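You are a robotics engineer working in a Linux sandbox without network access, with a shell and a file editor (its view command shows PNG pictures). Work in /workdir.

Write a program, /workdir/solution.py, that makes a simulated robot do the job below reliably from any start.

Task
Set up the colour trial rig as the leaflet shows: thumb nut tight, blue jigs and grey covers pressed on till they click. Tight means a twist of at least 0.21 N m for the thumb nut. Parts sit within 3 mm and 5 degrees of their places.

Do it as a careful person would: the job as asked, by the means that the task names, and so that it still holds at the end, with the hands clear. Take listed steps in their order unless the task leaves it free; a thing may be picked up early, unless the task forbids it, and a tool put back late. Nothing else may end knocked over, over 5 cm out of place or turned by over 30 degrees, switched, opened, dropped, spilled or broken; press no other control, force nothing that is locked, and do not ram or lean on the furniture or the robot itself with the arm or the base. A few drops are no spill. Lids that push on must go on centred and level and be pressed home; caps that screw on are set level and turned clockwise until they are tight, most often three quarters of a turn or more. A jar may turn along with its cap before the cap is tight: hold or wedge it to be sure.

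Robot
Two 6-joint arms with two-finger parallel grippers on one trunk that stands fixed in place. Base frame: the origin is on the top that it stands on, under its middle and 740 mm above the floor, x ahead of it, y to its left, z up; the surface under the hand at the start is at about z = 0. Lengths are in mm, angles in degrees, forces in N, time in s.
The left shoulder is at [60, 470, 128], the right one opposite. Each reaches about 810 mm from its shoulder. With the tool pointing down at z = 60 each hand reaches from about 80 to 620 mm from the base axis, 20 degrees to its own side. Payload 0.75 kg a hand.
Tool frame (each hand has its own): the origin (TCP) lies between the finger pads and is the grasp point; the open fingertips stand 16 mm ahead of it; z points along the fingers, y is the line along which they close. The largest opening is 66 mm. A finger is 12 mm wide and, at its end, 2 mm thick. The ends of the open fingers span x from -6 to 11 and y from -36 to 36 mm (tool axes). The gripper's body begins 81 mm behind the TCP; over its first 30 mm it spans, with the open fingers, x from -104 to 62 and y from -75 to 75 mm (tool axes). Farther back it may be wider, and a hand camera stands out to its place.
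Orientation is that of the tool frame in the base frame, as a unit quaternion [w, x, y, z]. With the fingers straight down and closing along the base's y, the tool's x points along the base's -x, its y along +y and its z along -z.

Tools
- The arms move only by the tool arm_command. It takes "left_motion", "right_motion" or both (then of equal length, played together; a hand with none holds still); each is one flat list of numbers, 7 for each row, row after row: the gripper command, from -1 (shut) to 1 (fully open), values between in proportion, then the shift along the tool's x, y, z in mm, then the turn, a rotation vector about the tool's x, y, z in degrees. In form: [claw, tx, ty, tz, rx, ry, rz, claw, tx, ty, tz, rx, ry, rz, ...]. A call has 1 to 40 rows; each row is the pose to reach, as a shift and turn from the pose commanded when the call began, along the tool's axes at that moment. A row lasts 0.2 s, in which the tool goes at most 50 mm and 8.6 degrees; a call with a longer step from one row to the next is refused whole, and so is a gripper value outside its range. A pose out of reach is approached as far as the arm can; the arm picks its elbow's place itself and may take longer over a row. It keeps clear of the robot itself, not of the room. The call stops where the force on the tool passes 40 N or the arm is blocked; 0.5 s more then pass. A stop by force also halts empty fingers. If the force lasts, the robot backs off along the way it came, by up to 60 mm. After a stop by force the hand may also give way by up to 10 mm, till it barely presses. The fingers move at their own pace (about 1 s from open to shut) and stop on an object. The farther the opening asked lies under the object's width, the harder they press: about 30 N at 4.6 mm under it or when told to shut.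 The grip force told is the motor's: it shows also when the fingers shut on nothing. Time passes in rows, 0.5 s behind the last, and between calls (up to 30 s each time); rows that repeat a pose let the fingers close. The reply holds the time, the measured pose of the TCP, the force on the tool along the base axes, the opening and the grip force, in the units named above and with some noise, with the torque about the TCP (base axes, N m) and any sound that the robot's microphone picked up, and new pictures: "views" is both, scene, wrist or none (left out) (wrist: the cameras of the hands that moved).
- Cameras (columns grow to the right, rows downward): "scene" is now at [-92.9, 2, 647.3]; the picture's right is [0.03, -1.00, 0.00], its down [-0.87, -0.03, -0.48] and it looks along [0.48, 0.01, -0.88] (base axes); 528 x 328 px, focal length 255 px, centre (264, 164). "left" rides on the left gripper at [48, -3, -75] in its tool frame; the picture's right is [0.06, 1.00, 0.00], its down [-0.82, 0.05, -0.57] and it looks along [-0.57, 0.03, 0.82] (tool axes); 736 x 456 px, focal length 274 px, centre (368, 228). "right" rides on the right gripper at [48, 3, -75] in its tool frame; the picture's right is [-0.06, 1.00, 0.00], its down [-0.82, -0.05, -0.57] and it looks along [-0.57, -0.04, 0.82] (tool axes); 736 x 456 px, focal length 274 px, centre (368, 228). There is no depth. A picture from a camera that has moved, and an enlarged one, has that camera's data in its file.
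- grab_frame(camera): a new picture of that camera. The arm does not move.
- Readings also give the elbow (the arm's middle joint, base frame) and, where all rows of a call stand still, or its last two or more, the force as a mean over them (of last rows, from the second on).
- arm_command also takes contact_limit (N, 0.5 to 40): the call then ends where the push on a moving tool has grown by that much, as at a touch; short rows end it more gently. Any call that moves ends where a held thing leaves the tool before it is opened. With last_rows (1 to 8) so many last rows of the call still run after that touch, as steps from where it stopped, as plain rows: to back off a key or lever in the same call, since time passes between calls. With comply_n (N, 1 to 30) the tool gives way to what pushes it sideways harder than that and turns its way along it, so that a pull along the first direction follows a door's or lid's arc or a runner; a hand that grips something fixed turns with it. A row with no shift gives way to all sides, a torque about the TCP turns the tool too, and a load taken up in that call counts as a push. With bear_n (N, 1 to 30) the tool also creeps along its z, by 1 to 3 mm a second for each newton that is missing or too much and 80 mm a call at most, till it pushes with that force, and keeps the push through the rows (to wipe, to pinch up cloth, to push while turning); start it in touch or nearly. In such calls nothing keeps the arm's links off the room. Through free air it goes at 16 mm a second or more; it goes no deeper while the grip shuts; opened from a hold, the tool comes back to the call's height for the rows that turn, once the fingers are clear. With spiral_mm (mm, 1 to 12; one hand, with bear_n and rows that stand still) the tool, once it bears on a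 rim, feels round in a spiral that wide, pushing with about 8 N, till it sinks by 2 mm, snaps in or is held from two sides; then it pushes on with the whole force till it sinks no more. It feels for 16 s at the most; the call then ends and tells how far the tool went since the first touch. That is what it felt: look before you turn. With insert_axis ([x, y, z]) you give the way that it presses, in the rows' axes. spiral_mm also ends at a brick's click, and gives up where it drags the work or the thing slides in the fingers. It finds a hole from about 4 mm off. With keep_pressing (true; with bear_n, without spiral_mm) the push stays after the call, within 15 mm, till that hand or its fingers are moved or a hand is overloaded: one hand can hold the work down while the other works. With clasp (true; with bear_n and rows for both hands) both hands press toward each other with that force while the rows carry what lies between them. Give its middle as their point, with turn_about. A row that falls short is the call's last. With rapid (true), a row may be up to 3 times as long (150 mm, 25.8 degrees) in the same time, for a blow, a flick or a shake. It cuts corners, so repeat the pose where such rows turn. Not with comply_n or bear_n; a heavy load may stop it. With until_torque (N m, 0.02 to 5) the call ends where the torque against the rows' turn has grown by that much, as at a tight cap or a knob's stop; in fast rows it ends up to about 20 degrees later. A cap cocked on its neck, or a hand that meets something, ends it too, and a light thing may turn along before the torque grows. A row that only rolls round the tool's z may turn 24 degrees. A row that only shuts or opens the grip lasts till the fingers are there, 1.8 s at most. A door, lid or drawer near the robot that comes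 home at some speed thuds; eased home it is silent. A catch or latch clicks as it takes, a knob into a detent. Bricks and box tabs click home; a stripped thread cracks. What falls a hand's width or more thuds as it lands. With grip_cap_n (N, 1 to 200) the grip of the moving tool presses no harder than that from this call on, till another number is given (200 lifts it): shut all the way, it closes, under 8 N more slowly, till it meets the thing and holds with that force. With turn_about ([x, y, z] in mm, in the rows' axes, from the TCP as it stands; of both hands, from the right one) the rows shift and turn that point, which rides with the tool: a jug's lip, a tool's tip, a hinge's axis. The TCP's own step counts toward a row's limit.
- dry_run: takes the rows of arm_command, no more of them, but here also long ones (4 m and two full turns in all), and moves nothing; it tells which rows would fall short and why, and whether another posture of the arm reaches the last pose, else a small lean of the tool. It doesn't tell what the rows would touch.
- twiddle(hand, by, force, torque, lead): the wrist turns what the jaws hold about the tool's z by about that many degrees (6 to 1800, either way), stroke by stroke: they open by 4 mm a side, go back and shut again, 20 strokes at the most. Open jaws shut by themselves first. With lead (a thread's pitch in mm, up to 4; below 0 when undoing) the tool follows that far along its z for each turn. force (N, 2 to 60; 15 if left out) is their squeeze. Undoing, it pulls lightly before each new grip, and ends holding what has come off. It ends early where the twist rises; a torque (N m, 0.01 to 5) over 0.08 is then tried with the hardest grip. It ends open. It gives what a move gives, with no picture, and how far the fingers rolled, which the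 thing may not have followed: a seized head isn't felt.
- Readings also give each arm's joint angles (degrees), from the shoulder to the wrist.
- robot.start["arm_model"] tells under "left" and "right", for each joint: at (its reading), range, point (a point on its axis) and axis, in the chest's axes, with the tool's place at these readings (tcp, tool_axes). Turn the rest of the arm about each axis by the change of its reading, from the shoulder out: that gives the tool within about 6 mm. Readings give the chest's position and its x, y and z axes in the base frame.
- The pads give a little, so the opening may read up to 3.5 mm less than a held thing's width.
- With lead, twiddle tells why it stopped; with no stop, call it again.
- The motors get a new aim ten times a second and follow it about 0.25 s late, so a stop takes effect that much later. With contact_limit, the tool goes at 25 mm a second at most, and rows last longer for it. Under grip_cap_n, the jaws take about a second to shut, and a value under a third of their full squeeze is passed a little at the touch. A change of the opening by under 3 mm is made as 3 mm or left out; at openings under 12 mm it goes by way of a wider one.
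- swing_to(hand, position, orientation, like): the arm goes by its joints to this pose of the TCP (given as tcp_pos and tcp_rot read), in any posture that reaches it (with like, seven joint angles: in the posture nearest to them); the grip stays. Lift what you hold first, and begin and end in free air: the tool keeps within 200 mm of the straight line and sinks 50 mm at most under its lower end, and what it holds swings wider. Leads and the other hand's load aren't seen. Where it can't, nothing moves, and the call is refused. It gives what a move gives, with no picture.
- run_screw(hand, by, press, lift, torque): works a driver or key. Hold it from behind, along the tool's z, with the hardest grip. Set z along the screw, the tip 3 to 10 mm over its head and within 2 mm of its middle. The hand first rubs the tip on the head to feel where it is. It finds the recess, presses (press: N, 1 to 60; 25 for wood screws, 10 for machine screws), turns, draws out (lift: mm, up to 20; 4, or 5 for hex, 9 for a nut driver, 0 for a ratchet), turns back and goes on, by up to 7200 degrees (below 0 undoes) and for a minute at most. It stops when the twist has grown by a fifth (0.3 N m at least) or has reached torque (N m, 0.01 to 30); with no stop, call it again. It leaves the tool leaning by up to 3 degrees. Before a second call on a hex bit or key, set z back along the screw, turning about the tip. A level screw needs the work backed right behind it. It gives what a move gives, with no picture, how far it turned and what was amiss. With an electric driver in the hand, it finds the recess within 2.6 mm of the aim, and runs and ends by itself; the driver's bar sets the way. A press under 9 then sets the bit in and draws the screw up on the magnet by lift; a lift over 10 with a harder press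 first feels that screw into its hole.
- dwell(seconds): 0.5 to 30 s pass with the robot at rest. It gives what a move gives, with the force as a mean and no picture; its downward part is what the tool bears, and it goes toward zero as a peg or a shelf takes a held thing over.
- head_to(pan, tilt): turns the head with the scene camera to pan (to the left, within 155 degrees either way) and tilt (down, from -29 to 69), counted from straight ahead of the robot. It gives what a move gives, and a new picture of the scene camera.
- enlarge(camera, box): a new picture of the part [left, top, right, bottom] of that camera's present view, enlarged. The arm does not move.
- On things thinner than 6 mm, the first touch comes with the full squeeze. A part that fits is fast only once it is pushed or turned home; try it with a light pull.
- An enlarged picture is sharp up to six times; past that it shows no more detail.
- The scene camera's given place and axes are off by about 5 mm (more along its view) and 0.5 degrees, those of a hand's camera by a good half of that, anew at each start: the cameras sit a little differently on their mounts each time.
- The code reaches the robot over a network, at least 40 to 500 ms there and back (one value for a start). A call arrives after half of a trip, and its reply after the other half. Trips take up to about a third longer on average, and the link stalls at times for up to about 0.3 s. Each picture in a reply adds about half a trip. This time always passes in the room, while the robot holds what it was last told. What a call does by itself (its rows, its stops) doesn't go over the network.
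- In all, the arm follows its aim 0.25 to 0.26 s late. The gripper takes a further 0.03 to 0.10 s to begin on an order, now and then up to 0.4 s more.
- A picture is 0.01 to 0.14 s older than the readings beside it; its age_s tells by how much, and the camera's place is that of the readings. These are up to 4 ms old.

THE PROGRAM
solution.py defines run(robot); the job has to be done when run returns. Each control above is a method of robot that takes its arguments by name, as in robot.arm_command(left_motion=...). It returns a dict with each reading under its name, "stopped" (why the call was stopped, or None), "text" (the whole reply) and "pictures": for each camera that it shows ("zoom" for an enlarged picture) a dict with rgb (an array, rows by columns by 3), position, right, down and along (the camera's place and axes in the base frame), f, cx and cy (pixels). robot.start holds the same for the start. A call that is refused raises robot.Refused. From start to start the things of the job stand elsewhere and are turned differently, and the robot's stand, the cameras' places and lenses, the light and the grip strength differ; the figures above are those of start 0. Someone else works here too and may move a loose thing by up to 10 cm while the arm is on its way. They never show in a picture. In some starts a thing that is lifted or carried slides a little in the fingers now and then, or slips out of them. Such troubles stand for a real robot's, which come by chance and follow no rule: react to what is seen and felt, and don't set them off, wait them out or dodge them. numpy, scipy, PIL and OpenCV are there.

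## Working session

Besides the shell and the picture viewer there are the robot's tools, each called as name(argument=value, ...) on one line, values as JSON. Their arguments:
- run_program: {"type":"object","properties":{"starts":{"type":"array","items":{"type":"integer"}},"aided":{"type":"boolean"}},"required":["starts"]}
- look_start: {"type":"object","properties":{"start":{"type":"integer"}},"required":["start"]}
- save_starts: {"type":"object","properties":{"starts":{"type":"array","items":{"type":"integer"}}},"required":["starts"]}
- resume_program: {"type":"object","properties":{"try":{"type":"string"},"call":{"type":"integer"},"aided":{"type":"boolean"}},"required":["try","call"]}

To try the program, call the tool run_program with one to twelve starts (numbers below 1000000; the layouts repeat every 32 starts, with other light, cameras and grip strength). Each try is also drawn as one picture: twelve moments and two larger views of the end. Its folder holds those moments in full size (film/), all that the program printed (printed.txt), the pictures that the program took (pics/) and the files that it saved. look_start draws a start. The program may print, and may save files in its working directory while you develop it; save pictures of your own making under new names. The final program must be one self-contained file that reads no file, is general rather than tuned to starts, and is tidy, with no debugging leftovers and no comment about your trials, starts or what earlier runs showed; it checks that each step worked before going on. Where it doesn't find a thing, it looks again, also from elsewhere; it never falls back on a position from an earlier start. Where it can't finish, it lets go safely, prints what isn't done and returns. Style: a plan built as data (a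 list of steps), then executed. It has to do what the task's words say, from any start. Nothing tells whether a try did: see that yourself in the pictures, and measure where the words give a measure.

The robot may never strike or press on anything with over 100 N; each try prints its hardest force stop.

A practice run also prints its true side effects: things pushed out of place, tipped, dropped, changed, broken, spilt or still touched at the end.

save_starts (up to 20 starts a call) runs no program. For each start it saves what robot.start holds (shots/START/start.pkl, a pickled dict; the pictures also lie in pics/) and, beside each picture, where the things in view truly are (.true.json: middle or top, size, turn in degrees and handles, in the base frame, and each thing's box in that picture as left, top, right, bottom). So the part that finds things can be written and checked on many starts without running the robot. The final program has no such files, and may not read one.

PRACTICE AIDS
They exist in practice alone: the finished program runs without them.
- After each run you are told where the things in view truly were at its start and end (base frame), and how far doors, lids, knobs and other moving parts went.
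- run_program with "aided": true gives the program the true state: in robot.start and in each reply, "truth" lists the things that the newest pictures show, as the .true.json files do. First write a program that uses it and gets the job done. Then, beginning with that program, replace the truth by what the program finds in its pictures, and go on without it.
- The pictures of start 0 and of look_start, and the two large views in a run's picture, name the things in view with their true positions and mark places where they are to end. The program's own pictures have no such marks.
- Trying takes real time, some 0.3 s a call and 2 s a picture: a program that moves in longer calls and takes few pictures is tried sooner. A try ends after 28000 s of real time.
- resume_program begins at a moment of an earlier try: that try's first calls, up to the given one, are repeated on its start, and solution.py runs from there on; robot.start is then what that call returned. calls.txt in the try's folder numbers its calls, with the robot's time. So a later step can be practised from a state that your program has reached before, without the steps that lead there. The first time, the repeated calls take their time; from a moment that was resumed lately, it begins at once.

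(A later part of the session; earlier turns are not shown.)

```bash
cd /workdir; cat src/d_vision.py src/e_arm.py
```

```text
# --------------------------------------------------------------------------
# Pictures, and fitting shapes to their edges
# --------------------------------------------------------------------------


def camera_pose(picture):
    axes = np.c_[picture["right"], picture["down"], picture["along"]]
    return pose(Rotation.from_matrix(axes).as_matrix(), picture["position"])


class View:
    """A picture with the pose T of its camera; screens are (shape, pose) pairs that hide things."""

    def __init__(self, picture, T):
        self.rgb = np.ascontiguousarray(picture["rgb"][..., :3])
        self.f, self.c = float(picture["f"]), np.array([picture["cx"], picture["cy"]], float)
        self.size = np.array(self.rgb.shape[1::-1])
        self.T = T
        self.blocked = np.zeros(self.rgb.shape[:2], bool)
        self.screens = []
        self.smooth = cv2.GaussianBlur(self.rgb.astype(np.float32), (0, 0), 0.8)
        self.level = cv2.GaussianBlur(self.smooth.mean(2), (0, 0), 6) + 20

    @property
    def eye(self):
        return self.T[:3, 3]

    def project(self, points):
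        q = (np.asarray(points, float) - self.eye) @ self.T[:3, :3]
        return self.c + self.f * q[..., :2] / np.maximum(q[..., 2:], 1.0)

    def depth(self, points):
        return (np.asarray(points, float) - self.eye) @ self.T[:3, 2]

    def rays(self, pixels):
        d = (np.asarray(pixels, float) - self.c) / self.f
        return unit(np.concatenate([d, np.ones_like(d[..., :1])], -1) @ self.T[:3, :3].T)

    def on_level(self, pixels, z):
        d = self.rays(pixels)
        return self.eye + d * ((z - self.eye[2]) / np.minimum(d[..., 2:], -1e-3))

    def shows(self, pixels, border=2):
        ok = np.all((pixels > border) & (pixels < self.size - border), -1)
        i = np.clip(pixels, 0, self.size - 1).astype(int)
        return ok & ~self.blocked[i[..., 1], i[..., 0]]

    def sample(self, image, pixels):
        p = np.asarray(pixels, np.float32) - 0.5
        grid = p.reshape(-1, p.shape[-2], 2) if p.ndim > 2 else p[None]
        out = cv2.remap(image, grid, None, cv2.INTER_LINEAR, borderMode=cv2.BORDER_REPLICATE)
        return out.reshape(p.shape[:-1] + image.shape[2:])


def colour_of(rgb):
    """Logarithmic brightness, red over green and blue over green."""
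    r, g, b = cv2.split(np.log(cv2.GaussianBlur(rgb.astype(np.float32), (0, 0), 0.8) + 14))
    return cv2.merge([(r + g + b) / 3, r - g, b - g])


def outline(shape, T, view, spacing, others=()):
    """Points of the shape's visible edges (its own frame), their normals in the picture,
    and the materials on their inner and outer sides."""
    eye = apply(inv(T), view.eye)
    loops = []
    for solid in shape.solids:
        world = apply(T, solid.points)
        if view.depth(world).min() > 8:
            order = cv2.convexHull(view.project(world).astype(np.float32), returnPoints=False)[:, 0]
            loops.append((solid.points[np.r_[order, order[0]]], solid))
    loops += [(curve, None) for curve in shape.curves if view.depth(apply(T, curve)).min() > 8]
    points, normals, owners = [], [], []
    for line, solid in loops:
        uv = view.project(apply(T, line))
        run = np.r_[0, np.cumsum(np.linalg.norm(np.diff(uv, axis=0), axis=1))]
        at = np.arange(spacing / 2, min(run[-1], 4000), spacing)
        k = np.clip(np.searchsorted(run, at) - 1, 0, len(line) - 2)
        part = ((at - run[k]) / np.maximum(run[k + 1] - run[k], 1e-9))[:, None]
        along = unit(uv[k + 1] - uv[k])
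        points.append(line[k] * (1 - part) + line[k + 1] * part)
        normals.append(np.c_[along[:, 1], -along[:, 0]])
        owners += [solid.tag if solid else "curve"] * len(at)
    if not owners:
        return np.zeros((0, 3)), np.zeros((0, 2)), np.zeros(0, str), np.zeros(0, str)
    points, normals, owners = np.vstack(points), np.vstack(normals), np.array(owners)
    uv = view.project(apply(T, points))
    keep = view.shows(uv)
    points, normals, owners, uv = points[keep], normals[keep], owners[keep], uv[keep]
    distance = np.linalg.norm(points - eye, axis=1)
    beside = view.rays(uv + normals * (0.25 * view.f / distance)[:, None])
    reach, met = shape.entry(T, view.eye, beside)
    behind = np.where(np.isfinite(reach), np.array([s.tag for s in shape.solids] + [""])[met], "")
    seam = (reach < distance + 1.5) & (behind == owners)
    keep = (reach > distance - 1.5) & ~seam
    for other, place in list(others) + view.screens:
        keep &= other.entry(place, view.eye, beside)[0] > distance - 1.5
    return points[keep], normals[keep], owners[keep], behind[keep]


CONTRAST = np.array([[1 / 3, 2, 0], [1 / 3, -2, -2], [1 / 3, 0, 2]], np.float32)


def edge_profiles(view, uv, normals, reach):
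    """The colour step at each pixel along the normals, from -reach to reach."""
    steps = np.arange(-reach - 1, reach + 2)
    pixels = uv[:, None] + steps[None, :, None] * normals[:, None]
    colours = view.sample(view.smooth, pixels) @ CONTRAST
    clear = view.shows(pixels, 1)
    gain = (clear[:, 2:] & clear[:, :-2]) / view.sample(view.level, pixels[:, 1:-1])
    return (colours[:, 2:] - colours[:, :-2]) * gain[..., None]


def nearest_edges(strength, spread):
    """For each profile the offset and strength of its likeliest edge."""
    reach = strength.shape[1] // 2
    offsets = np.arange(1 - reach, reach)
    left, mid, right = strength[:, :-2], strength[:, 1:-1], strength[:, 2:]
    merit = np.where((mid >= left) & (mid > right), mid / (mid + 0.25), 0) * np.exp(-0.5 * (offsets / spread) ** 2)
    k = merit.argmax(1)
    rows = np.arange(len(k))
    a, b, c = left[rows, k], mid[rows, k], right[rows, k]
    fine = np.clip(0.5 * (a - c) / np.minimum(a - 2 * b + c, -1e-6), -0.5, 0.5)
    return offsets[k] + fine, np.where(merit[rows, k] > 0, b, 0)


def pixel_jacobian(view, world, normals, frame):
    """How far edge points move along their normals for a twist (mm, degrees) given in a frame."""
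    q = (world - view.eye) @ view.T[:3, :3]
    g = np.c_[normals, -(normals * q[:, :2]).sum(1) / q[:, 2]] * (view.f / q[:, 2:])
    g = g @ view.T[:3, :3].T @ frame[:3, :3]
    return np.c_[g, np.radians(np.cross(apply(inv(frame), world), g))]


class Fit:
    """A pose found in pictures: support is the share of its outline that lies on edges."""

    def __init__(self, T, support, count, information):
        self.T, self.support, self.count, self.information = T, support, count, information


def fit(shape, start, views, sigma, reaches=(10, 6, 4, 3, 3), others=(), frame=None):
    """Refines a pose. sigma bounds the shift and turn away from the start, in a frame or else at the shape's middle."""
    frame = shift(*apply(start, shape.centre)) if frame is None else frame
    own = inv(frame) @ start
    to_frame = np.kron(np.eye(2), own[:3, :3])
    to_frame[:3, 3:] = np.radians(np.cross(own[:3, 3], own[:3, :3].T)).T
    stiffness = to_frame.T @ np.diag(1 / np.square(sigma)) @ to_frame + np.diag([0] * 5 + [1e4 * shape.round])
    T, information, hits = start, np.zeros((6, 6)), np.zeros(0)
    for reach in reaches:
        rows, gaps, weights = [], [], []
        for view in views:
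            points, normals, inner, outer = outline(shape, T, view, 4.0, others)
            if len(points) == 0:
                continue
            world = apply(T, points)
            steps = edge_profiles(view, view.project(world), normals, reach)
            gap, strength = nearest_edges(np.linalg.norm(steps, axis=2), 0.6 * reach)
            rows.append(pixel_jacobian(view, world, normals, T))
            gaps.append(gap)
            weights.append(np.clip((strength - 0.03) / 0.12, 0, 1))
        if not rows:
            return Fit(T, 0.0, 0, np.zeros((6, 6)))
        J, gap, weight = np.vstack(rows), np.concatenate(gaps), np.concatenate(weights)
        away, step = to_twist(inv(start) @ T), np.zeros(6)
        for scale in np.geomspace(0.6 * reach, max(0.15 * reach, 0.6), 6):
            w = weight / (1 + ((gap - J @ step) / scale) ** 2) ** 2
            information = J.T @ (J * w[:, None]) / 2
            step = np.linalg.solve(information + stiffness, J.T @ (w * gap) / 2 - stiffness @ away)
        T = T @ from_twist(step)
        hits = weight * (np.abs(gap - J @ step) < 1.3)
    return Fit(T, float(hits.mean()), len(hits), information)


def best_offset(shape, T, view, reach, others=()):
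    """The shift in pixels that lays the shape's outline best on the picture's edges."""
    points, normals, _, _ = outline(shape, T, view, 5.0, others)
    if len(points) < 10:
        return np.zeros(2)
    uv = view.project(apply(T, points))
    steps = np.clip(np.linalg.norm(edge_profiles(view, uv, normals, int(1.5 * reach) + 1), axis=2), 0, 0.25)
    steps = ndimage.gaussian_filter1d(steps, 1.5, axis=1)
    grid = np.mgrid[-reach:reach + 1, -reach:reach + 1].reshape(2, -1).T
    k = np.rint(grid @ normals.T).astype(int) + steps.shape[1] // 2
    return grid[steps[np.arange(len(uv)), k].sum(1).argmax()].astype(float)


# --------------------------------------------------------------------------
# The arms
# --------------------------------------------------------------------------

JOINT_LOW = np.array([-175, -104, 2, -175, -105, -175.0])
JOINT_HIGH = np.array([175, 70, 178, 175, 126, 175.0])
JOINT_STIFFNESS = np.array([43, 265, 227, 10.4, 37, 10.4])  # N m per radian
JOINT_PLAY = np.array([0.12, 1.1, 0.39, 0.11, 0.15, 0.135])  # half the dead band of friction, degrees
UPPER_ARM, FOREARM, WRIST_TO_TCP = (59.55, 0, 300), 300, 199.7
FULL_OPENING = 66.0


class Trouble(Exception):
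    """A step did not go as meant."""


class Stopped(Trouble):
    """The robot ended a move before its last row."""


class Arm:
    """One arm: its kinematics, its calibration and moves that allow for its friction."""

    def __init__(self, robot, name):
        self.robot, self.name = robot, name
        self.side = 1 if name == "right" else -1
        self.shoulder = np.array([60.0, -470.0 * self.side, 128.0])
        self.offsets, self.stand, self.clicks = np.zeros(6), np.zeros(3), 0
        self.read(robot.start)
        self.mount = inv(self.tool(self.joints)) @ camera_pose(robot.start["pictures"][name])
        self.given_mount = self.mount
        self.command = self.tool(self.joints)
        self.sag = np.zeros(6)
        self.doubt = np.diag(np.square(np.r_[3, 3, 3, 1, 1, 1, 0.05, 0.3, 0.3, 0.15, 0.15, 0.1]))
        self.opening = FULL_OPENING
        self.calibrated = False
        self.load = None

    # Kinematics

    def frames(self, q):
        s = self.side
        waist = shift(*(self.shoulder + self.stand)) @ rz(s * q[0])
        shoulder = waist @ ry(q[1])
        elbow = shoulder @ shift(*UPPER_ARM) @ ry(q[2])
        forearm = elbow @ shift(z=FOREARM) @ rz(s * q[3])
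        wrist = forearm @ ry(q[4])
        return waist, shoulder, elbow, forearm, wrist, wrist @ rz(s * q[5]) @ shift(z=WRIST_TO_TCP)

    def tool(self, q):
        return self.frames(q)[-1]

    def jacobian(self, q):
        """The TCP's shift (mm) and turn (degrees), in base axes, for a degree of each joint."""
        frames, s = self.frames(q), self.side
        axes = np.array([F[:3, k] * sign for F, k, sign in zip(frames, (2, 1, 1, 2, 1, 2), (s, 1, 1, s, 1, s))])
        levers = frames[-1][:3, 3] - np.array([F[:3, 3] for F in frames])
        return np.vstack([np.radians(np.cross(axes, levers)).T, axes.T])

    def solve(self, T, margin=4.0):
        """The joint angles for a tool pose, or None where it is out of comfortable reach."""
        w = T[:3, 3] - T[:3, 2] * WRIST_TO_TCP - self.shoulder - self.stand
        upper, crank = np.linalg.norm(UPPER_ARM), np.arctan2(UPPER_ARM[0], UPPER_ARM[2])
        cosine = (w @ w - upper ** 2 - FOREARM ** 2) / (2 * upper * FOREARM)
        if abs(cosine) > np.cos(np.radians(3 * margin)) or np.hypot(w[0], w[1]) < 20 * margin:
            return None
        bend = np.arccos(cosine)
        lean = np.arctan2(np.hypot(w[0], w[1]), w[2]) - np.arctan2(FOREARM * np.sin(bend), upper + FOREARM * cosine)
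        waist, lift, elbow = heading(w), np.degrees(lean - crank), np.degrees(bend + crank)
        M = (rz(waist) @ ry(lift + elbow))[:3, :3].T @ T[:3, :3]
        q = np.array([self.side * waist, lift, elbow, self.side * heading(M[:, 2]), angle_between(M[:, 2], UP),
                      self.side * heading((-M[2, 0], M[2, 1]))])
        inside = np.all((q > JOINT_LOW + margin) & (q < JOINT_HIGH - margin)) and q[4] > 4 * margin
        return q if inside else None

    def posture(self, T):
        q = self.solve(T, 0.5)
        if q is None:
            raise Trouble("the %s arm cannot reach" % self.name)
        return q

    # Readings

    def read(self, reply):
        name = self.name
        q = np.delete(reply[name + "_joint angles"], 2)
        w, x, y, z = reply[name + "_tcp_rot"]
        T, J = self.tool(q), self.jacobian(q) / np.array([0.12, 0.12, 0.12, 0.08, 0.08, 0.08])[:, None]
        turn = Rotation.from_quat([x, y, z, w]) * Rotation.from_matrix(T[:3, :3]).inv()
        gap = np.r_[(reply[name + "_tcp_pos"] + self.stand - T[:3, 3]) / 0.12, turn.as_rotvec(degrees=True) / 0.08]
        self.joints = q + np.linalg.solve(J.T @ J + np.eye(6) / 0.04 ** 2, J.T @ gap)
        self.width = reply[name + "_gripper_width"]
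        self.squeeze = reply[name + "_grasp_force"]
        self.force = np.array(reply.get(name + "_mean force", reply[name + "_wrist_force"]))
        self.moment = np.array(reply[name + "_moment"])
        self.clicks += any(sound in str(reply.get("heard")) for sound in ("snap", "click"))
        self.reply = reply

    @property
    def q(self):
        return self.joints + self.offsets

    @property
    def pose(self):
        return self.tool(self.q)

    # Motion

    def send(self, aims, opening=None, **options):
        """Plays a list of poses as rows."""
        self.opening = self.opening if opening is None else float(np.clip(opening, 0, FULL_OPENING))
        poses = []
        for last, aim in zip([self.command] + aims, aims):
            step = to_twist(inv(last) @ aim)
            count = int(max(np.linalg.norm(step[:3]) / 46, np.linalg.norm(step[3:]) / 8.2)) + 1
            poses += [last @ from_twist(step * (k + 1) / count) for k in range(count)]
        for first in range(0, len(poses), 40):
            part, origin = poses[first:first + 40], inv(self.command)
            rows = [[2 * self.opening / FULL_OPENING - 1, *to_twist(origin @ T)] for T in part]
            self.read(self.robot.arm_command(**{self.name + "_motion": np.ravel(rows).tolist()}, **options))
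            if self.reply["stopped"] or "out of reach" in self.reply["text"]:
                self.lose_track(5)
                raise Stopped("the %s arm stopped: %s" % (self.name, self.reply["stopped"] or "out of reach"))
            self.command = part[-1]
            self.blur(0.37, 0.12)

    def lever(self):
        """How a twist about the shoulder shows at the commanded TCP."""
        A = np.eye(6)
        A[:3, 3:] = np.radians(np.cross(np.eye(3), self.command[:3, 3] - self.shoulder)).T
        return A

    def blur(self, mm, degrees):
        spread = np.linalg.inv(self.lever()) * np.repeat((mm, degrees), 3)
        self.doubt[:6, :6] += spread @ spread.T

    def lose_track(self, mm):
        """The robot has changed its command by itself, to about one that holds the tool where it is."""
        self.command = self.tool(self.joints - self.droop(self.q) + self.sag)
        self.doubt[:6, :], self.doubt[:, :6] = 0, 0
        self.blur(mm, mm / 6)

    def learn(self, goal, lead, travel):
        """A Kalman step: a miss is put down to the command having drifted, and to the joints' sag."""
        self.doubt[6:, 6:] += np.diag(np.square(min(travel, 60) * np.array([0, 0.6, 0.6, 0.6, 0.6, 0.2]) / 1000))
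        H = np.c_[np.linalg.solve(self.jacobian(self.joints), self.lever()), -np.eye(6)]
        noise = 0.04 + self.dead_band(goal) * np.where(np.abs(lead) == 1, 0.03, 0.8)
        gain = self.doubt @ H.T @ np.linalg.inv(H @ self.doubt @ H.T + np.diag(noise ** 2))
        change = gain @ (self.q - goal)
        self.doubt -= gain @ H @ self.doubt
        self.command = about(self.shoulder, from_twist(change[:6])) @ self.command
        self.sag += change[6:]

    def dead_band(self, q):
        """How far each joint's aim has to lead before it moves; the shoulder's grows with its load."""
        upper, fore = np.radians(q[1]), np.radians(q[1] + q[2])
        load = 0.66 * np.sin(upper) + 0.115 * np.cos(upper) + 0.355 * np.sin(fore)
        return JOINT_PLAY * [1, max(abs(load), 0.25), 1, 1, 1, 1]

    def droop(self, q):
        """How far the weight of the arm bends each joint away from its aim."""
        upper, fore, T = np.radians(q[1]), np.radians(q[1] + q[2]), self.tool(q)
        by_hand, by_camera = np.cross(T[:3, [2, 0]].T, -UP) @ self.jacobian(q)[3:]
        by_arm = (0, 0.97 * np.sin(upper) + 0.12 * np.cos(upper) + 0.47 * np.sin(fore), 0.35 * np.sin(fore), 0, 0, 0)
        return by_arm + by_hand * (0, 0.1, 0.07, 0.41, -0.3, 0) - by_camera * (0, 0, 0, 0.1, 0, 0.2)

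    def follow(self, path, opening=None, free=True, push=(0, 0, 0), rest=1, **options):
        """Goes through true joint angles, aiming past each by the friction and by a wanted push."""
        trail, aims = [self.q] * 3 + list(path), []
        for q, earlier in zip(path, trail):
            lead = np.clip((q - earlier) / 0.04, -1, 1)
            load = np.degrees(np.degrees(self.jacobian(q)[:3].T) @ push / 1000 / JOINT_STIFFNESS)
            aims.append(self.tool(q - self.offsets - self.droop(q) + self.sag + self.dead_band(q) * lead + load))
        self.send(aims + aims[-1:] * rest, opening, **options)
        if free:
            self.learn(path[-1], lead, np.abs(path[-1] - trail[0])[1:5].max())

    def line(self, T, step=25.0):
        """Joint angles along the straight way to T, slowing down at the end."""
        start = self.pose
        twist = to_twist(inv(start) @ T)
        rows = max(np.linalg.norm(twist[:3]) / step, np.linalg.norm(twist[3:]) / 7)
        path = [self.posture(start @ from_twist(twist * share)) for share in eased(rows)]
        if np.abs(np.diff([self.q] + path, axis=0)).max() > 40:
            raise Trouble("the %s wrist cannot follow" % self.name)
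        return path

    def glide(self, T, step=25.0, **options):
        self.follow(self.line(T, step), **options)

    def sweep(self, stops, **options):
        """Goes by the joints through a list of postures."""
        path, last = [], self.q
        for q in stops:
            along = [self.tool(p) for p in np.linspace(last, q, 9)]
            steps = np.array([to_twist(inv(a) @ b) for a, b in zip(along, along[1:])])
            rows = 8 * max(np.linalg.norm(steps[:, :3], axis=1).max() / 40, np.linalg.norm(steps[:, 3:], axis=1).max() / 7.5)
            path += [last + (q - last) * share for share in eased(rows)]
            last = q
        self.follow(path, **options)

    def settle(self, T, across, along, tries=4):
        """Corrects the tool's place by the readings, till it is within so many mm across and along the vertical."""
        for _ in range(tries):
            error = self.pose[:3, 3] - T[:3, 3]
            if np.hypot(*error[:2]) < across and abs(error[2]) < along:
                return
            self.glide(T)

    def set_opening(self, opening, most=200):
        self.send([self.command] * 3, opening, grip_cap_n=most)

    def limbs(self):
        """The arm's bulk, as (shape, pose) pairs."""
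        frames = self.frames(self.q)
        return [(LIMB, frames[1]), (LIMB, frames[2]), (PALM, frames[-1])]

    def picture(self):
        reply = self.robot.grab_frame(camera=self.name)
        return reply["pictures"][self.name]


def eased(rows):
    """Shares of a way of so many rows, with shorter steps at both ends."""
    if rows < 0.15:
        return np.ones(1)
    count = int(np.ceil(rows))
    steps = np.r_[[0.5] * (count > 1), np.ones(max(count - 1, 1)), 0.45, 0.12]
    return np.cumsum(steps) / steps.sum()
```

```bash
cd /workdir; cat src/f_calibration.py src/g_planning.py
```

```text
# --------------------------------------------------------------------------
# Hand cameras, and calibration of the arms by what they see
# --------------------------------------------------------------------------

GAZE = unit([-0.36, 0, 0.93])  # a line of sight in the tool's axes that the fingers leave free


def hand_view(arm, picture):
    """The picture of a hand camera, with the fingers masked."""
    view = View(picture, arm.pose @ arm.mount)
    mask = np.zeros(view.blocked.shape, np.uint8)
    for finger in finger_points(arm.width):
        edges = np.vstack([np.linspace(a, b, 8) for a in finger for b in finger])
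        world = apply(arm.pose, edges)
        pixels = view.project(world[view.depth(world) > 15]).astype(np.int32)
        cv2.fillConvexPoly(mask, cv2.convexHull(pixels), 1)
    grow = int((4 if arm.calibrated else 12) * view.f / 274) * 2 + 1
    view.blocked = cv2.dilate(mask, np.ones((grow, grow), np.uint8)) > 0
    return view


def gazing(arm, target, distance, azimuth, tilt, roll):
    """The tool pose that looks at a point from a side, with the camera rolled about its line of sight."""
    T = rz(azimuth) @ ry(tilt) @ rz(roll) @ DOWN @ swing(GAZE, UP)
    return shift(*(target - apply(T, arm.mount[:3, 3] + GAZE * distance))) @ T


def seek_landmark(shape, T, view, reach):
    """Finds a large shape although the camera may be turned by some degrees."""
    fits = []
    for roll in (0, -3.5, 3.5) if reach > 20 else (0,):
        guess = about(view.eye, from_twist(np.r_[0, 0, 0, view.T[:3, 2] * roll])) @ T
        middle = view.project(apply(guess, shape.centre))
        moved = middle + best_offset(shape, guess, view, reach)
        guess = about(view.eye, swing(view.rays(middle), view.rays(moved))) @ guess
        fits.append(fit(shape, guess, [view], [15, 15, 15, 5, 5, 5], (12, 10, 8, 6, 4, 3, 3)))
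    return max(fits, key=lambda found: found.support)


class Sighting:
    """A thing's pose as a hand camera saw it."""

    def __init__(self, arm, joints, thing, view, found):
        self.arm, self.joints, self.thing = arm, joints, thing
        self.seen = inv(view.T) @ found.T
        spread = np.linalg.inv(found.information + np.eye(6) * 1e-4) + np.diag([0.3] * 3 + [0.1] * 3) ** 2
        self.whiten = np.linalg.cholesky(np.linalg.inv(spread)).T

    def misfit(self, offsets, mount, stand, T):
        tool = shift(*(stand - self.arm.stand)) @ self.arm.tool(self.joints + offsets)
        return self.whiten @ to_twist(inv(tool @ mount @ self.seen) @ T)


def adjust(arms, sightings):
    """Finds the joint offsets, the cameras' mounts and the landmarks' poses that explain the sightings."""
    things = list(dict.fromkeys(s.thing for s in sightings))
    sigma = np.r_[np.tile([1.5, 1, 1, 3, 3, 3, 2.2, 2.2, 2.2, 0.2, 0.2, 0.2, 4, 4, 0.5], len(arms)),
                  np.tile([5, 5, 0.4, 0.08, 0.08, 1], len(things))]

    def unpack(x):
        per_arm, per_thing = x[:15 * len(arms)].reshape(-1, 15), x[15 * len(arms):].reshape(-1, 6)
        return ({arm: (v[:6], arm.given_mount @ from_twist(v[6:12]), v[12:]) for arm, v in zip(arms, per_arm)},
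                {thing: thing.surveyed @ from_twist(v) for thing, v in zip(things, per_thing)})

    def misfits(x):
        settings, poses = unpack(x)
        return np.array([s.misfit(*settings[s.arm], poses[s.thing]) for s in sightings])

    x, weights = np.zeros(len(sigma)), np.ones(len(sightings))
    for turn in range(7):
        now = misfits(x)
        if turn < 3:
            J = np.array([(misfits(x + step) - now).ravel() / 0.01 for step in np.eye(len(x)) * 0.01]).T
        if turn > 0:
            weights = 1 / (1 + np.square(now).sum(1) / 25)
        w = np.repeat(weights, 6)
        x -= np.linalg.solve(J.T @ (J * w[:, None]) + np.diag(sigma ** -2.0), J.T @ (w * now.ravel()) + x / sigma ** 2)
    settings, poses = unpack(x)
    result = np.linalg.norm(misfits(x), axis=1)
    for arm, setting in settings.items():
        arm.offsets, arm.mount, arm.stand = setting
    for thing, T in poses.items():
        thing.T = T
    return result


# --------------------------------------------------------------------------
# Room to move: obstacles, routes and the choice of grasps
# --------------------------------------------------------------------------

JOINT_REACH = np.array([9, 9, 8, 4, 4, 2])  # about how far the hand goes for a degree of each joint
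TIGHT, ROOMY = 1.5, 14.0  # the clearance wanted at the work, and on the way


class Thing:
    def __init__(self, kind, T, merit=0.0):
        self.kind, self.shape, self.merit = kind, kind.shape, merit
        self.T = self.surveyed = T
        self.seat = None
        self.seen_close = False
        self.failures = collections.Counter()

    @property
    def loose(self):
        return self.seat is None and self.kind in PARTS

    @property
    def middle(self):
        return apply(self.T, self.shape.centre)

    @property
    def cloud(self):
        return apply(self.T, self.shape.cloud)


class Load:
    """A thing in the hand; grip is its pose in the tool's frame, and origin the stance in which it was taken."""

    def __init__(self, thing, grip, origin=None):
        self.thing, self.shape, self.grip, self.origin = thing, thing.shape, grip, origin


class Obstacles:
    """The table top and a cloud of points to keep away from."""

    def __init__(self, clouds):
        points = np.vstack(clouds)
        self.points = points[np.argsort(points[:, 1])]
        self.y = self.points[:, 1].copy()

    def around(self, points, T, reach):
        """The lowest of some points at pose T, and the obstacles near them, in their own frame."""
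        world = apply(T, points)
        low, high = world.min(0) - reach, world.max(0) + reach
        slab = self.points[slice(*np.searchsorted(self.y, (low[1], high[1])))]
        slab = slab[slab[:, 2] > low[2]]
        return low[2] + reach, apply(inv(T), slab[(slab[:, 0] > low[0]) & (slab[:, 0] < high[0])])

    def gap(self, shape, T, reach):
        height, near = self.around(shape.points, T, reach)
        return min(height, shape.gap(near, reach))

    def clearance(self, arm, q, opening, load=None, reach=ROOMY):
        """The room round the fingers and their load; the bulkier parts of the arm need some more."""
        frames = arm.frames(q)
        T = frames[-1]
        height, near = self.around(np.vstack(finger_points(opening)), T, reach)
        near[:, 1] = np.abs(near[:, 1]) - opening / 2
        return min(height, FINGER.gap(near, reach), self.gap(PALM, T, reach + 5) - 5,
                   self.gap(LIMB, frames[2], reach + 5) - 5,
                   self.gap(load.shape, T @ load.grip, reach) if load else reach)


def raised(arm, q, height):
    """A posture with the tool higher, and nearer to the shoulder where the reach calls for it."""
    T = arm.tool(q)
    inward = unit((arm.shoulder - T[:3, 3]) * (1, 1, 0))
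    for pull in (0, 0.3, 0.6, 1, -0.5) if height else ():
        higher = arm.solve(shift(*(height * (UP + pull * inward))) @ T, 2)
        if higher is not None and np.abs(higher - q).max() < 50:
            return higher
    return q


def route(arm, goal, obstacles, opening, margin=ROOMY):
    """Postures to pass on the way to a goal: over the things on the table, and no higher than needed."""
    start = arm.q

    def room(q):
        return obstacles.clearance(arm, q, opening, arm.load, margin)

    def underside(q):
        load = [apply(arm.load.grip, arm.load.shape.points)] if arm.load else []
        return apply(arm.tool(q), np.vstack([*finger_points(opening), PALM.points] + load))[:, 2].min()

    def free(a, b, least):
        shares = np.linspace(0, 1, int(np.abs(b - a) @ JOINT_REACH / 25) + 3)[1:]
        return all(room(a + (b - a) * share) >= least for share in np.random.default_rng(0).permutation(shares))

    leaving, arriving = min(room(start), margin) - 2, min(room(goal), margin) - 2
    near = np.linalg.norm(arm.tool(start)[:3, 3] - arm.tool(goal)[:3, 3]) < 80
    if near and free(start, goal, min(leaving, arriving)):
        return [goal]
    for level in (100, 130, 165, 205, 250):
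        first, last = (raised(arm, q, max(level - underside(q), 0)) for q in (start, goal))
        if free(start, first, leaving) and free(last, goal, arriving) and free(first, last, margin - 2):
            return [first, last, goal]
    way = explore(start, goal, lambda a, b: free(a, b, min(leaving, arriving)))
    if way is None:
        raise Trouble("no free way for the %s arm" % arm.name)
    return way


def explore(start, goal, free):
    """Grows trees of free moves from both ends till they meet. Returns the shortened way, or None."""
    rng, trees = np.random.default_rng(0), ([[start]], [[goal]])

    def nearest(tree, q):
        return min(tree, key=lambda branch: np.abs(branch[-1] - q) @ JOINT_REACH)

    for turn in range(1200):
        aim = start + (goal - start) * rng.uniform(-0.1, 1.1, 6) + rng.normal((0, -15, 0, 0, 0, 0), (14, 14, 18, 18, 18, 18))
        aim = np.clip(aim, np.r_[JOINT_LOW[:4] + 5, 20, -170], JOINT_HIGH - 5)
        branch = nearest(trees[turn % 2], aim)
        q = branch[-1] + (aim - branch[-1]) * min(1, 200 / (np.abs(aim - branch[-1]) @ JOINT_REACH))
        if free(branch[-1], q):
            trees[turn % 2].append(branch + [q])
            other = nearest(trees[1 - turn % 2], q)
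            if free(q, other[-1]):
                way, short = (branch + [q] + other[::-1])[::1 - turn % 2 * 2], []
                while len(way) > 1:
                    way = way[next(k for k in range(len(way) - 1, 0, -1) if k == 1 or free(way[0], way[k])):]
                    short.append(way[0])
                return short
    return None


def strain(q):
    """What speaks against a posture: a stretched elbow, and a wrist near its limits."""
    return (max(0, 55 - q[2]) / 10 + max(0, q[2] - 155) / 10 + abs(q[3]) / 50 + (q[5] / 130) ** 2
            + max(0, q[4] - 112) / 10 + max(0, 35 - q[4]) / 10)


class Stance:
    """The hand at a thing: where it grips, and where it hovers empty and loaded."""

    def __init__(self, arm, grasp, place, opening, empty, loaded, cost):
        self.arm, self.grasp, self.place, self.opening = arm, grasp, place, opening
        self.empty, self.loaded, self.cost = empty, loaded, cost

    def way(self, hover):
        """The shift from the grip to a hover."""
        return self.arm.tool(hover)[:3, 3] - (self.place @ self.grasp.T)[:3, 3]


def stance(arm, thing, grasp, place, obstacles, lift=0.0, limit=np.inf):
    """Plans a grasp of a thing at a place, which it has to leave straight up by lift. None if there is no room."""
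    T = place @ grasp.T
    q = arm.solve(T)
    if q is None or strain(q) >= limit:
        return None
    gaps = {grasp.width + spare: obstacles.clearance(arm, q, grasp.width + spare, reach=6) for spare in (14, 8)}
    opening = max(gaps, key=lambda width: min(gaps[width], 3) + width / 100)
    if gaps[opening] < TIGHT:
        return None
    itself, load = Obstacles([apply(place, thing.shape.cloud)]), Load(thing, inv(grasp.T))

    def hover(direction, least, clear):
        for distance in range(15, 170, 15):
            there = arm.solve(shift(*(direction * distance)) @ T, 3)
            if there is None or np.abs(there - q).max() > 50 or obstacles.clearance(arm, there, opening, reach=2) < TIGHT:
                return None
            if distance >= least and clear(there) >= ROOMY - 2:
                return there
        return None

    empty = hover(-T[:3, 2], 60, lambda there: min(o.clearance(arm, there, opening) for o in (obstacles, itself)))
    if empty is None:
        return None
    loaded = q if lift is None else hover(UP, lift + 15, lambda there: obstacles.clearance(arm, there, grasp.width, load))
    if loaded is None:
        return None
    cost = max(strain(q), strain(loaded)) + (6 - gaps[opening]) / 3 + (opening < grasp.width + 10) / 2
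    return Stance(arm, grasp, place, opening, empty, loaded, cost)


def best_stance(arm, thing, grasp, places, obstacles, lift=0.0, limit=np.inf):
    """The cheapest stance at any of some (pose, cost) places."""
    hand = apply(grasp.T, np.vstack([*finger_points(grasp.width + 8), PALM.points]))
    rows = np.array([place[2] for place, _ in places])
    upright = (rows[:, :3] @ grasp.T[:3, 2] < -0.25) & ((hand @ rows[:, :3].T).min(0) + rows[:, 3] > TIGHT)
    postures = [(arm.solve(place @ grasp.T), place, cost) for (place, cost), ok in zip(places, upright) if ok and cost < limit]
    best = None
    for _, place, cost in sorted((p for p in postures if p[0] is not None), key=lambda p: strain(p[0]) + p[2]):
        found = stance(arm, thing, grasp, place, obstacles, lift, limit - cost)
        if found and found.cost + cost < limit:
            found.cost += cost
            best, limit = found, found.cost
    return best


def alike(kind, T):
    """The poses in which a thing looks as it does at T, at no cost."""
    return [(T @ rz(yaw), 0.0) for yaw in kind.turns]


EASY = {True: 7.5, False: 14.0}  # the most that a good move costs, to the rig or to the table
Move = collections.namedtuple("Move", "thing pick put cost final")


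class Destination:
    """Some (pose, cost) places for a thing; it remembers the best stance there for each arm and grasp."""

    def __init__(self, thing, places, obstacles, lift=0.0, final=False):
        self.thing, self.obstacles, self.final = thing, obstacles, final
        self.grasps = sorted((g for g in thing.kind.grasps if places and not (final and g.rough)), key=lambda g: g.cost)
        self.stance = functools.cache(lambda arm, grasp: best_stance(arm, thing, grasp, places, obstacles, lift))

    def move(self, arms, T, limit=np.inf):
        """The best move that brings the thing here from pose T, or None."""
        thing, best = self.thing, None
        for grasp, arm in itertools.product(self.grasps, arms):
            cost = grasp.cost + 1.5 * thing.failures[arm, grasp]
            pick = cost < limit and best_stance(arm, thing, grasp, alike(thing.kind, T), self.obstacles, 0, limit - cost)
            put = pick and self.stance(arm, grasp)
            if put and cost + pick.cost + put.cost < limit:
                limit = cost + pick.cost + put.cost
                best = Move(thing, pick, put, limit, self.final)
        return best


def free_spots(thing, obstacles, rig):
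    """A few roomy points of the table, near both the thing and the rig, with their costs."""
    x, y = rig.T[:2, 3]
    spots = np.mgrid[130:500:20, y - 390:y + 390:20].reshape(2, -1).T
    room = cKDTree(obstacles.points[:, :2]).query(spots)[0] - thing.shape.radius
    cost = np.maximum(60 - room, 0) / 15 + np.linalg.norm(spots - thing.middle[:2], axis=1) / 300
    cost += np.linalg.norm(spots - (x - 80, y), axis=1) / 200
    hidden = (spots[:, 0] > x) & (np.abs(spots[:, 1] - y) < 190)
    chosen = []
    for k in np.argsort(cost):
        if room[k] > 8 and not hidden[k] and all(np.linalg.norm(spots[k] - spots[j]) > 110 for j in chosen):
            chosen.append(k)
    return [(spots[k], cost[k]) for k in chosen[:5]]


def releases(thing, spots, tilts, leans=(0, 12, -12, 22, -22)):
    """Poses at some spots from which the thing, let go, comes to lie with one of the tilts."""
    shape = thing.shape
    lies = [(toppled(tilt + lean, shape) @ rz(spin), abs(lean) / 10)
            for tilt in tilts for lean in leans for spin in ((90, -90) if shape.round else (0,))]
    return [(shift(*spot) @ rz(yaw) @ T, cost + extra) for spot, cost in spots
            for yaw in range(0, 360, 30) for T, extra in lies]


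def righting(thing, spots, obstacles):
    """The destination at which a thing comes to lie in a handier way than now."""
    tilts = thing.kind.tilts
    return Destination(thing, releases(thing, spots, tilts[:tilts.index(thing.kind.lie(thing.T))]), obstacles)


def restaging(arms, thing, spots, obstacles, onward):
    """The destination at which a thing lies as it does now, but can go on to one of the onward destinations."""
    places, known = [], {}
    for place, cost in releases(thing, spots, [thing.kind.lie(thing.T)], (0,)):
        key = tuple(np.r_[place[:2, 3], 10 * place[:3, 2], 10 * place[:3, 0] * (not thing.shape.round)].round())
        if key not in known:
            known[key] = next(filter(None, (d.move(arms, place, EASY[d.final]) for d in onward)), None)
        if known[key]:
            places.append((place, cost + known[key].cost))
    return Destination(thing, places, obstacles)


def lying_over(thing, T, others):
    """Those of the others that a thing at pose T would meet when it is lifted."""
    raised = [inv(shift(z=height) @ T) for height in range(4, 120, 4)]
    near = [t for t in others if t is not thing
            and np.linalg.norm((t.middle - apply(T, thing.shape.centre))[:2]) < t.shape.radius + thing.shape.radius]
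    return [t for t in near if t.middle[2] > T[2, 3] - 15
            and any(thing.shape.gap(apply(back, t.cloud), 0) < -(1 if thing.kind is SHIELD else 2.5) for back in raised)]
```

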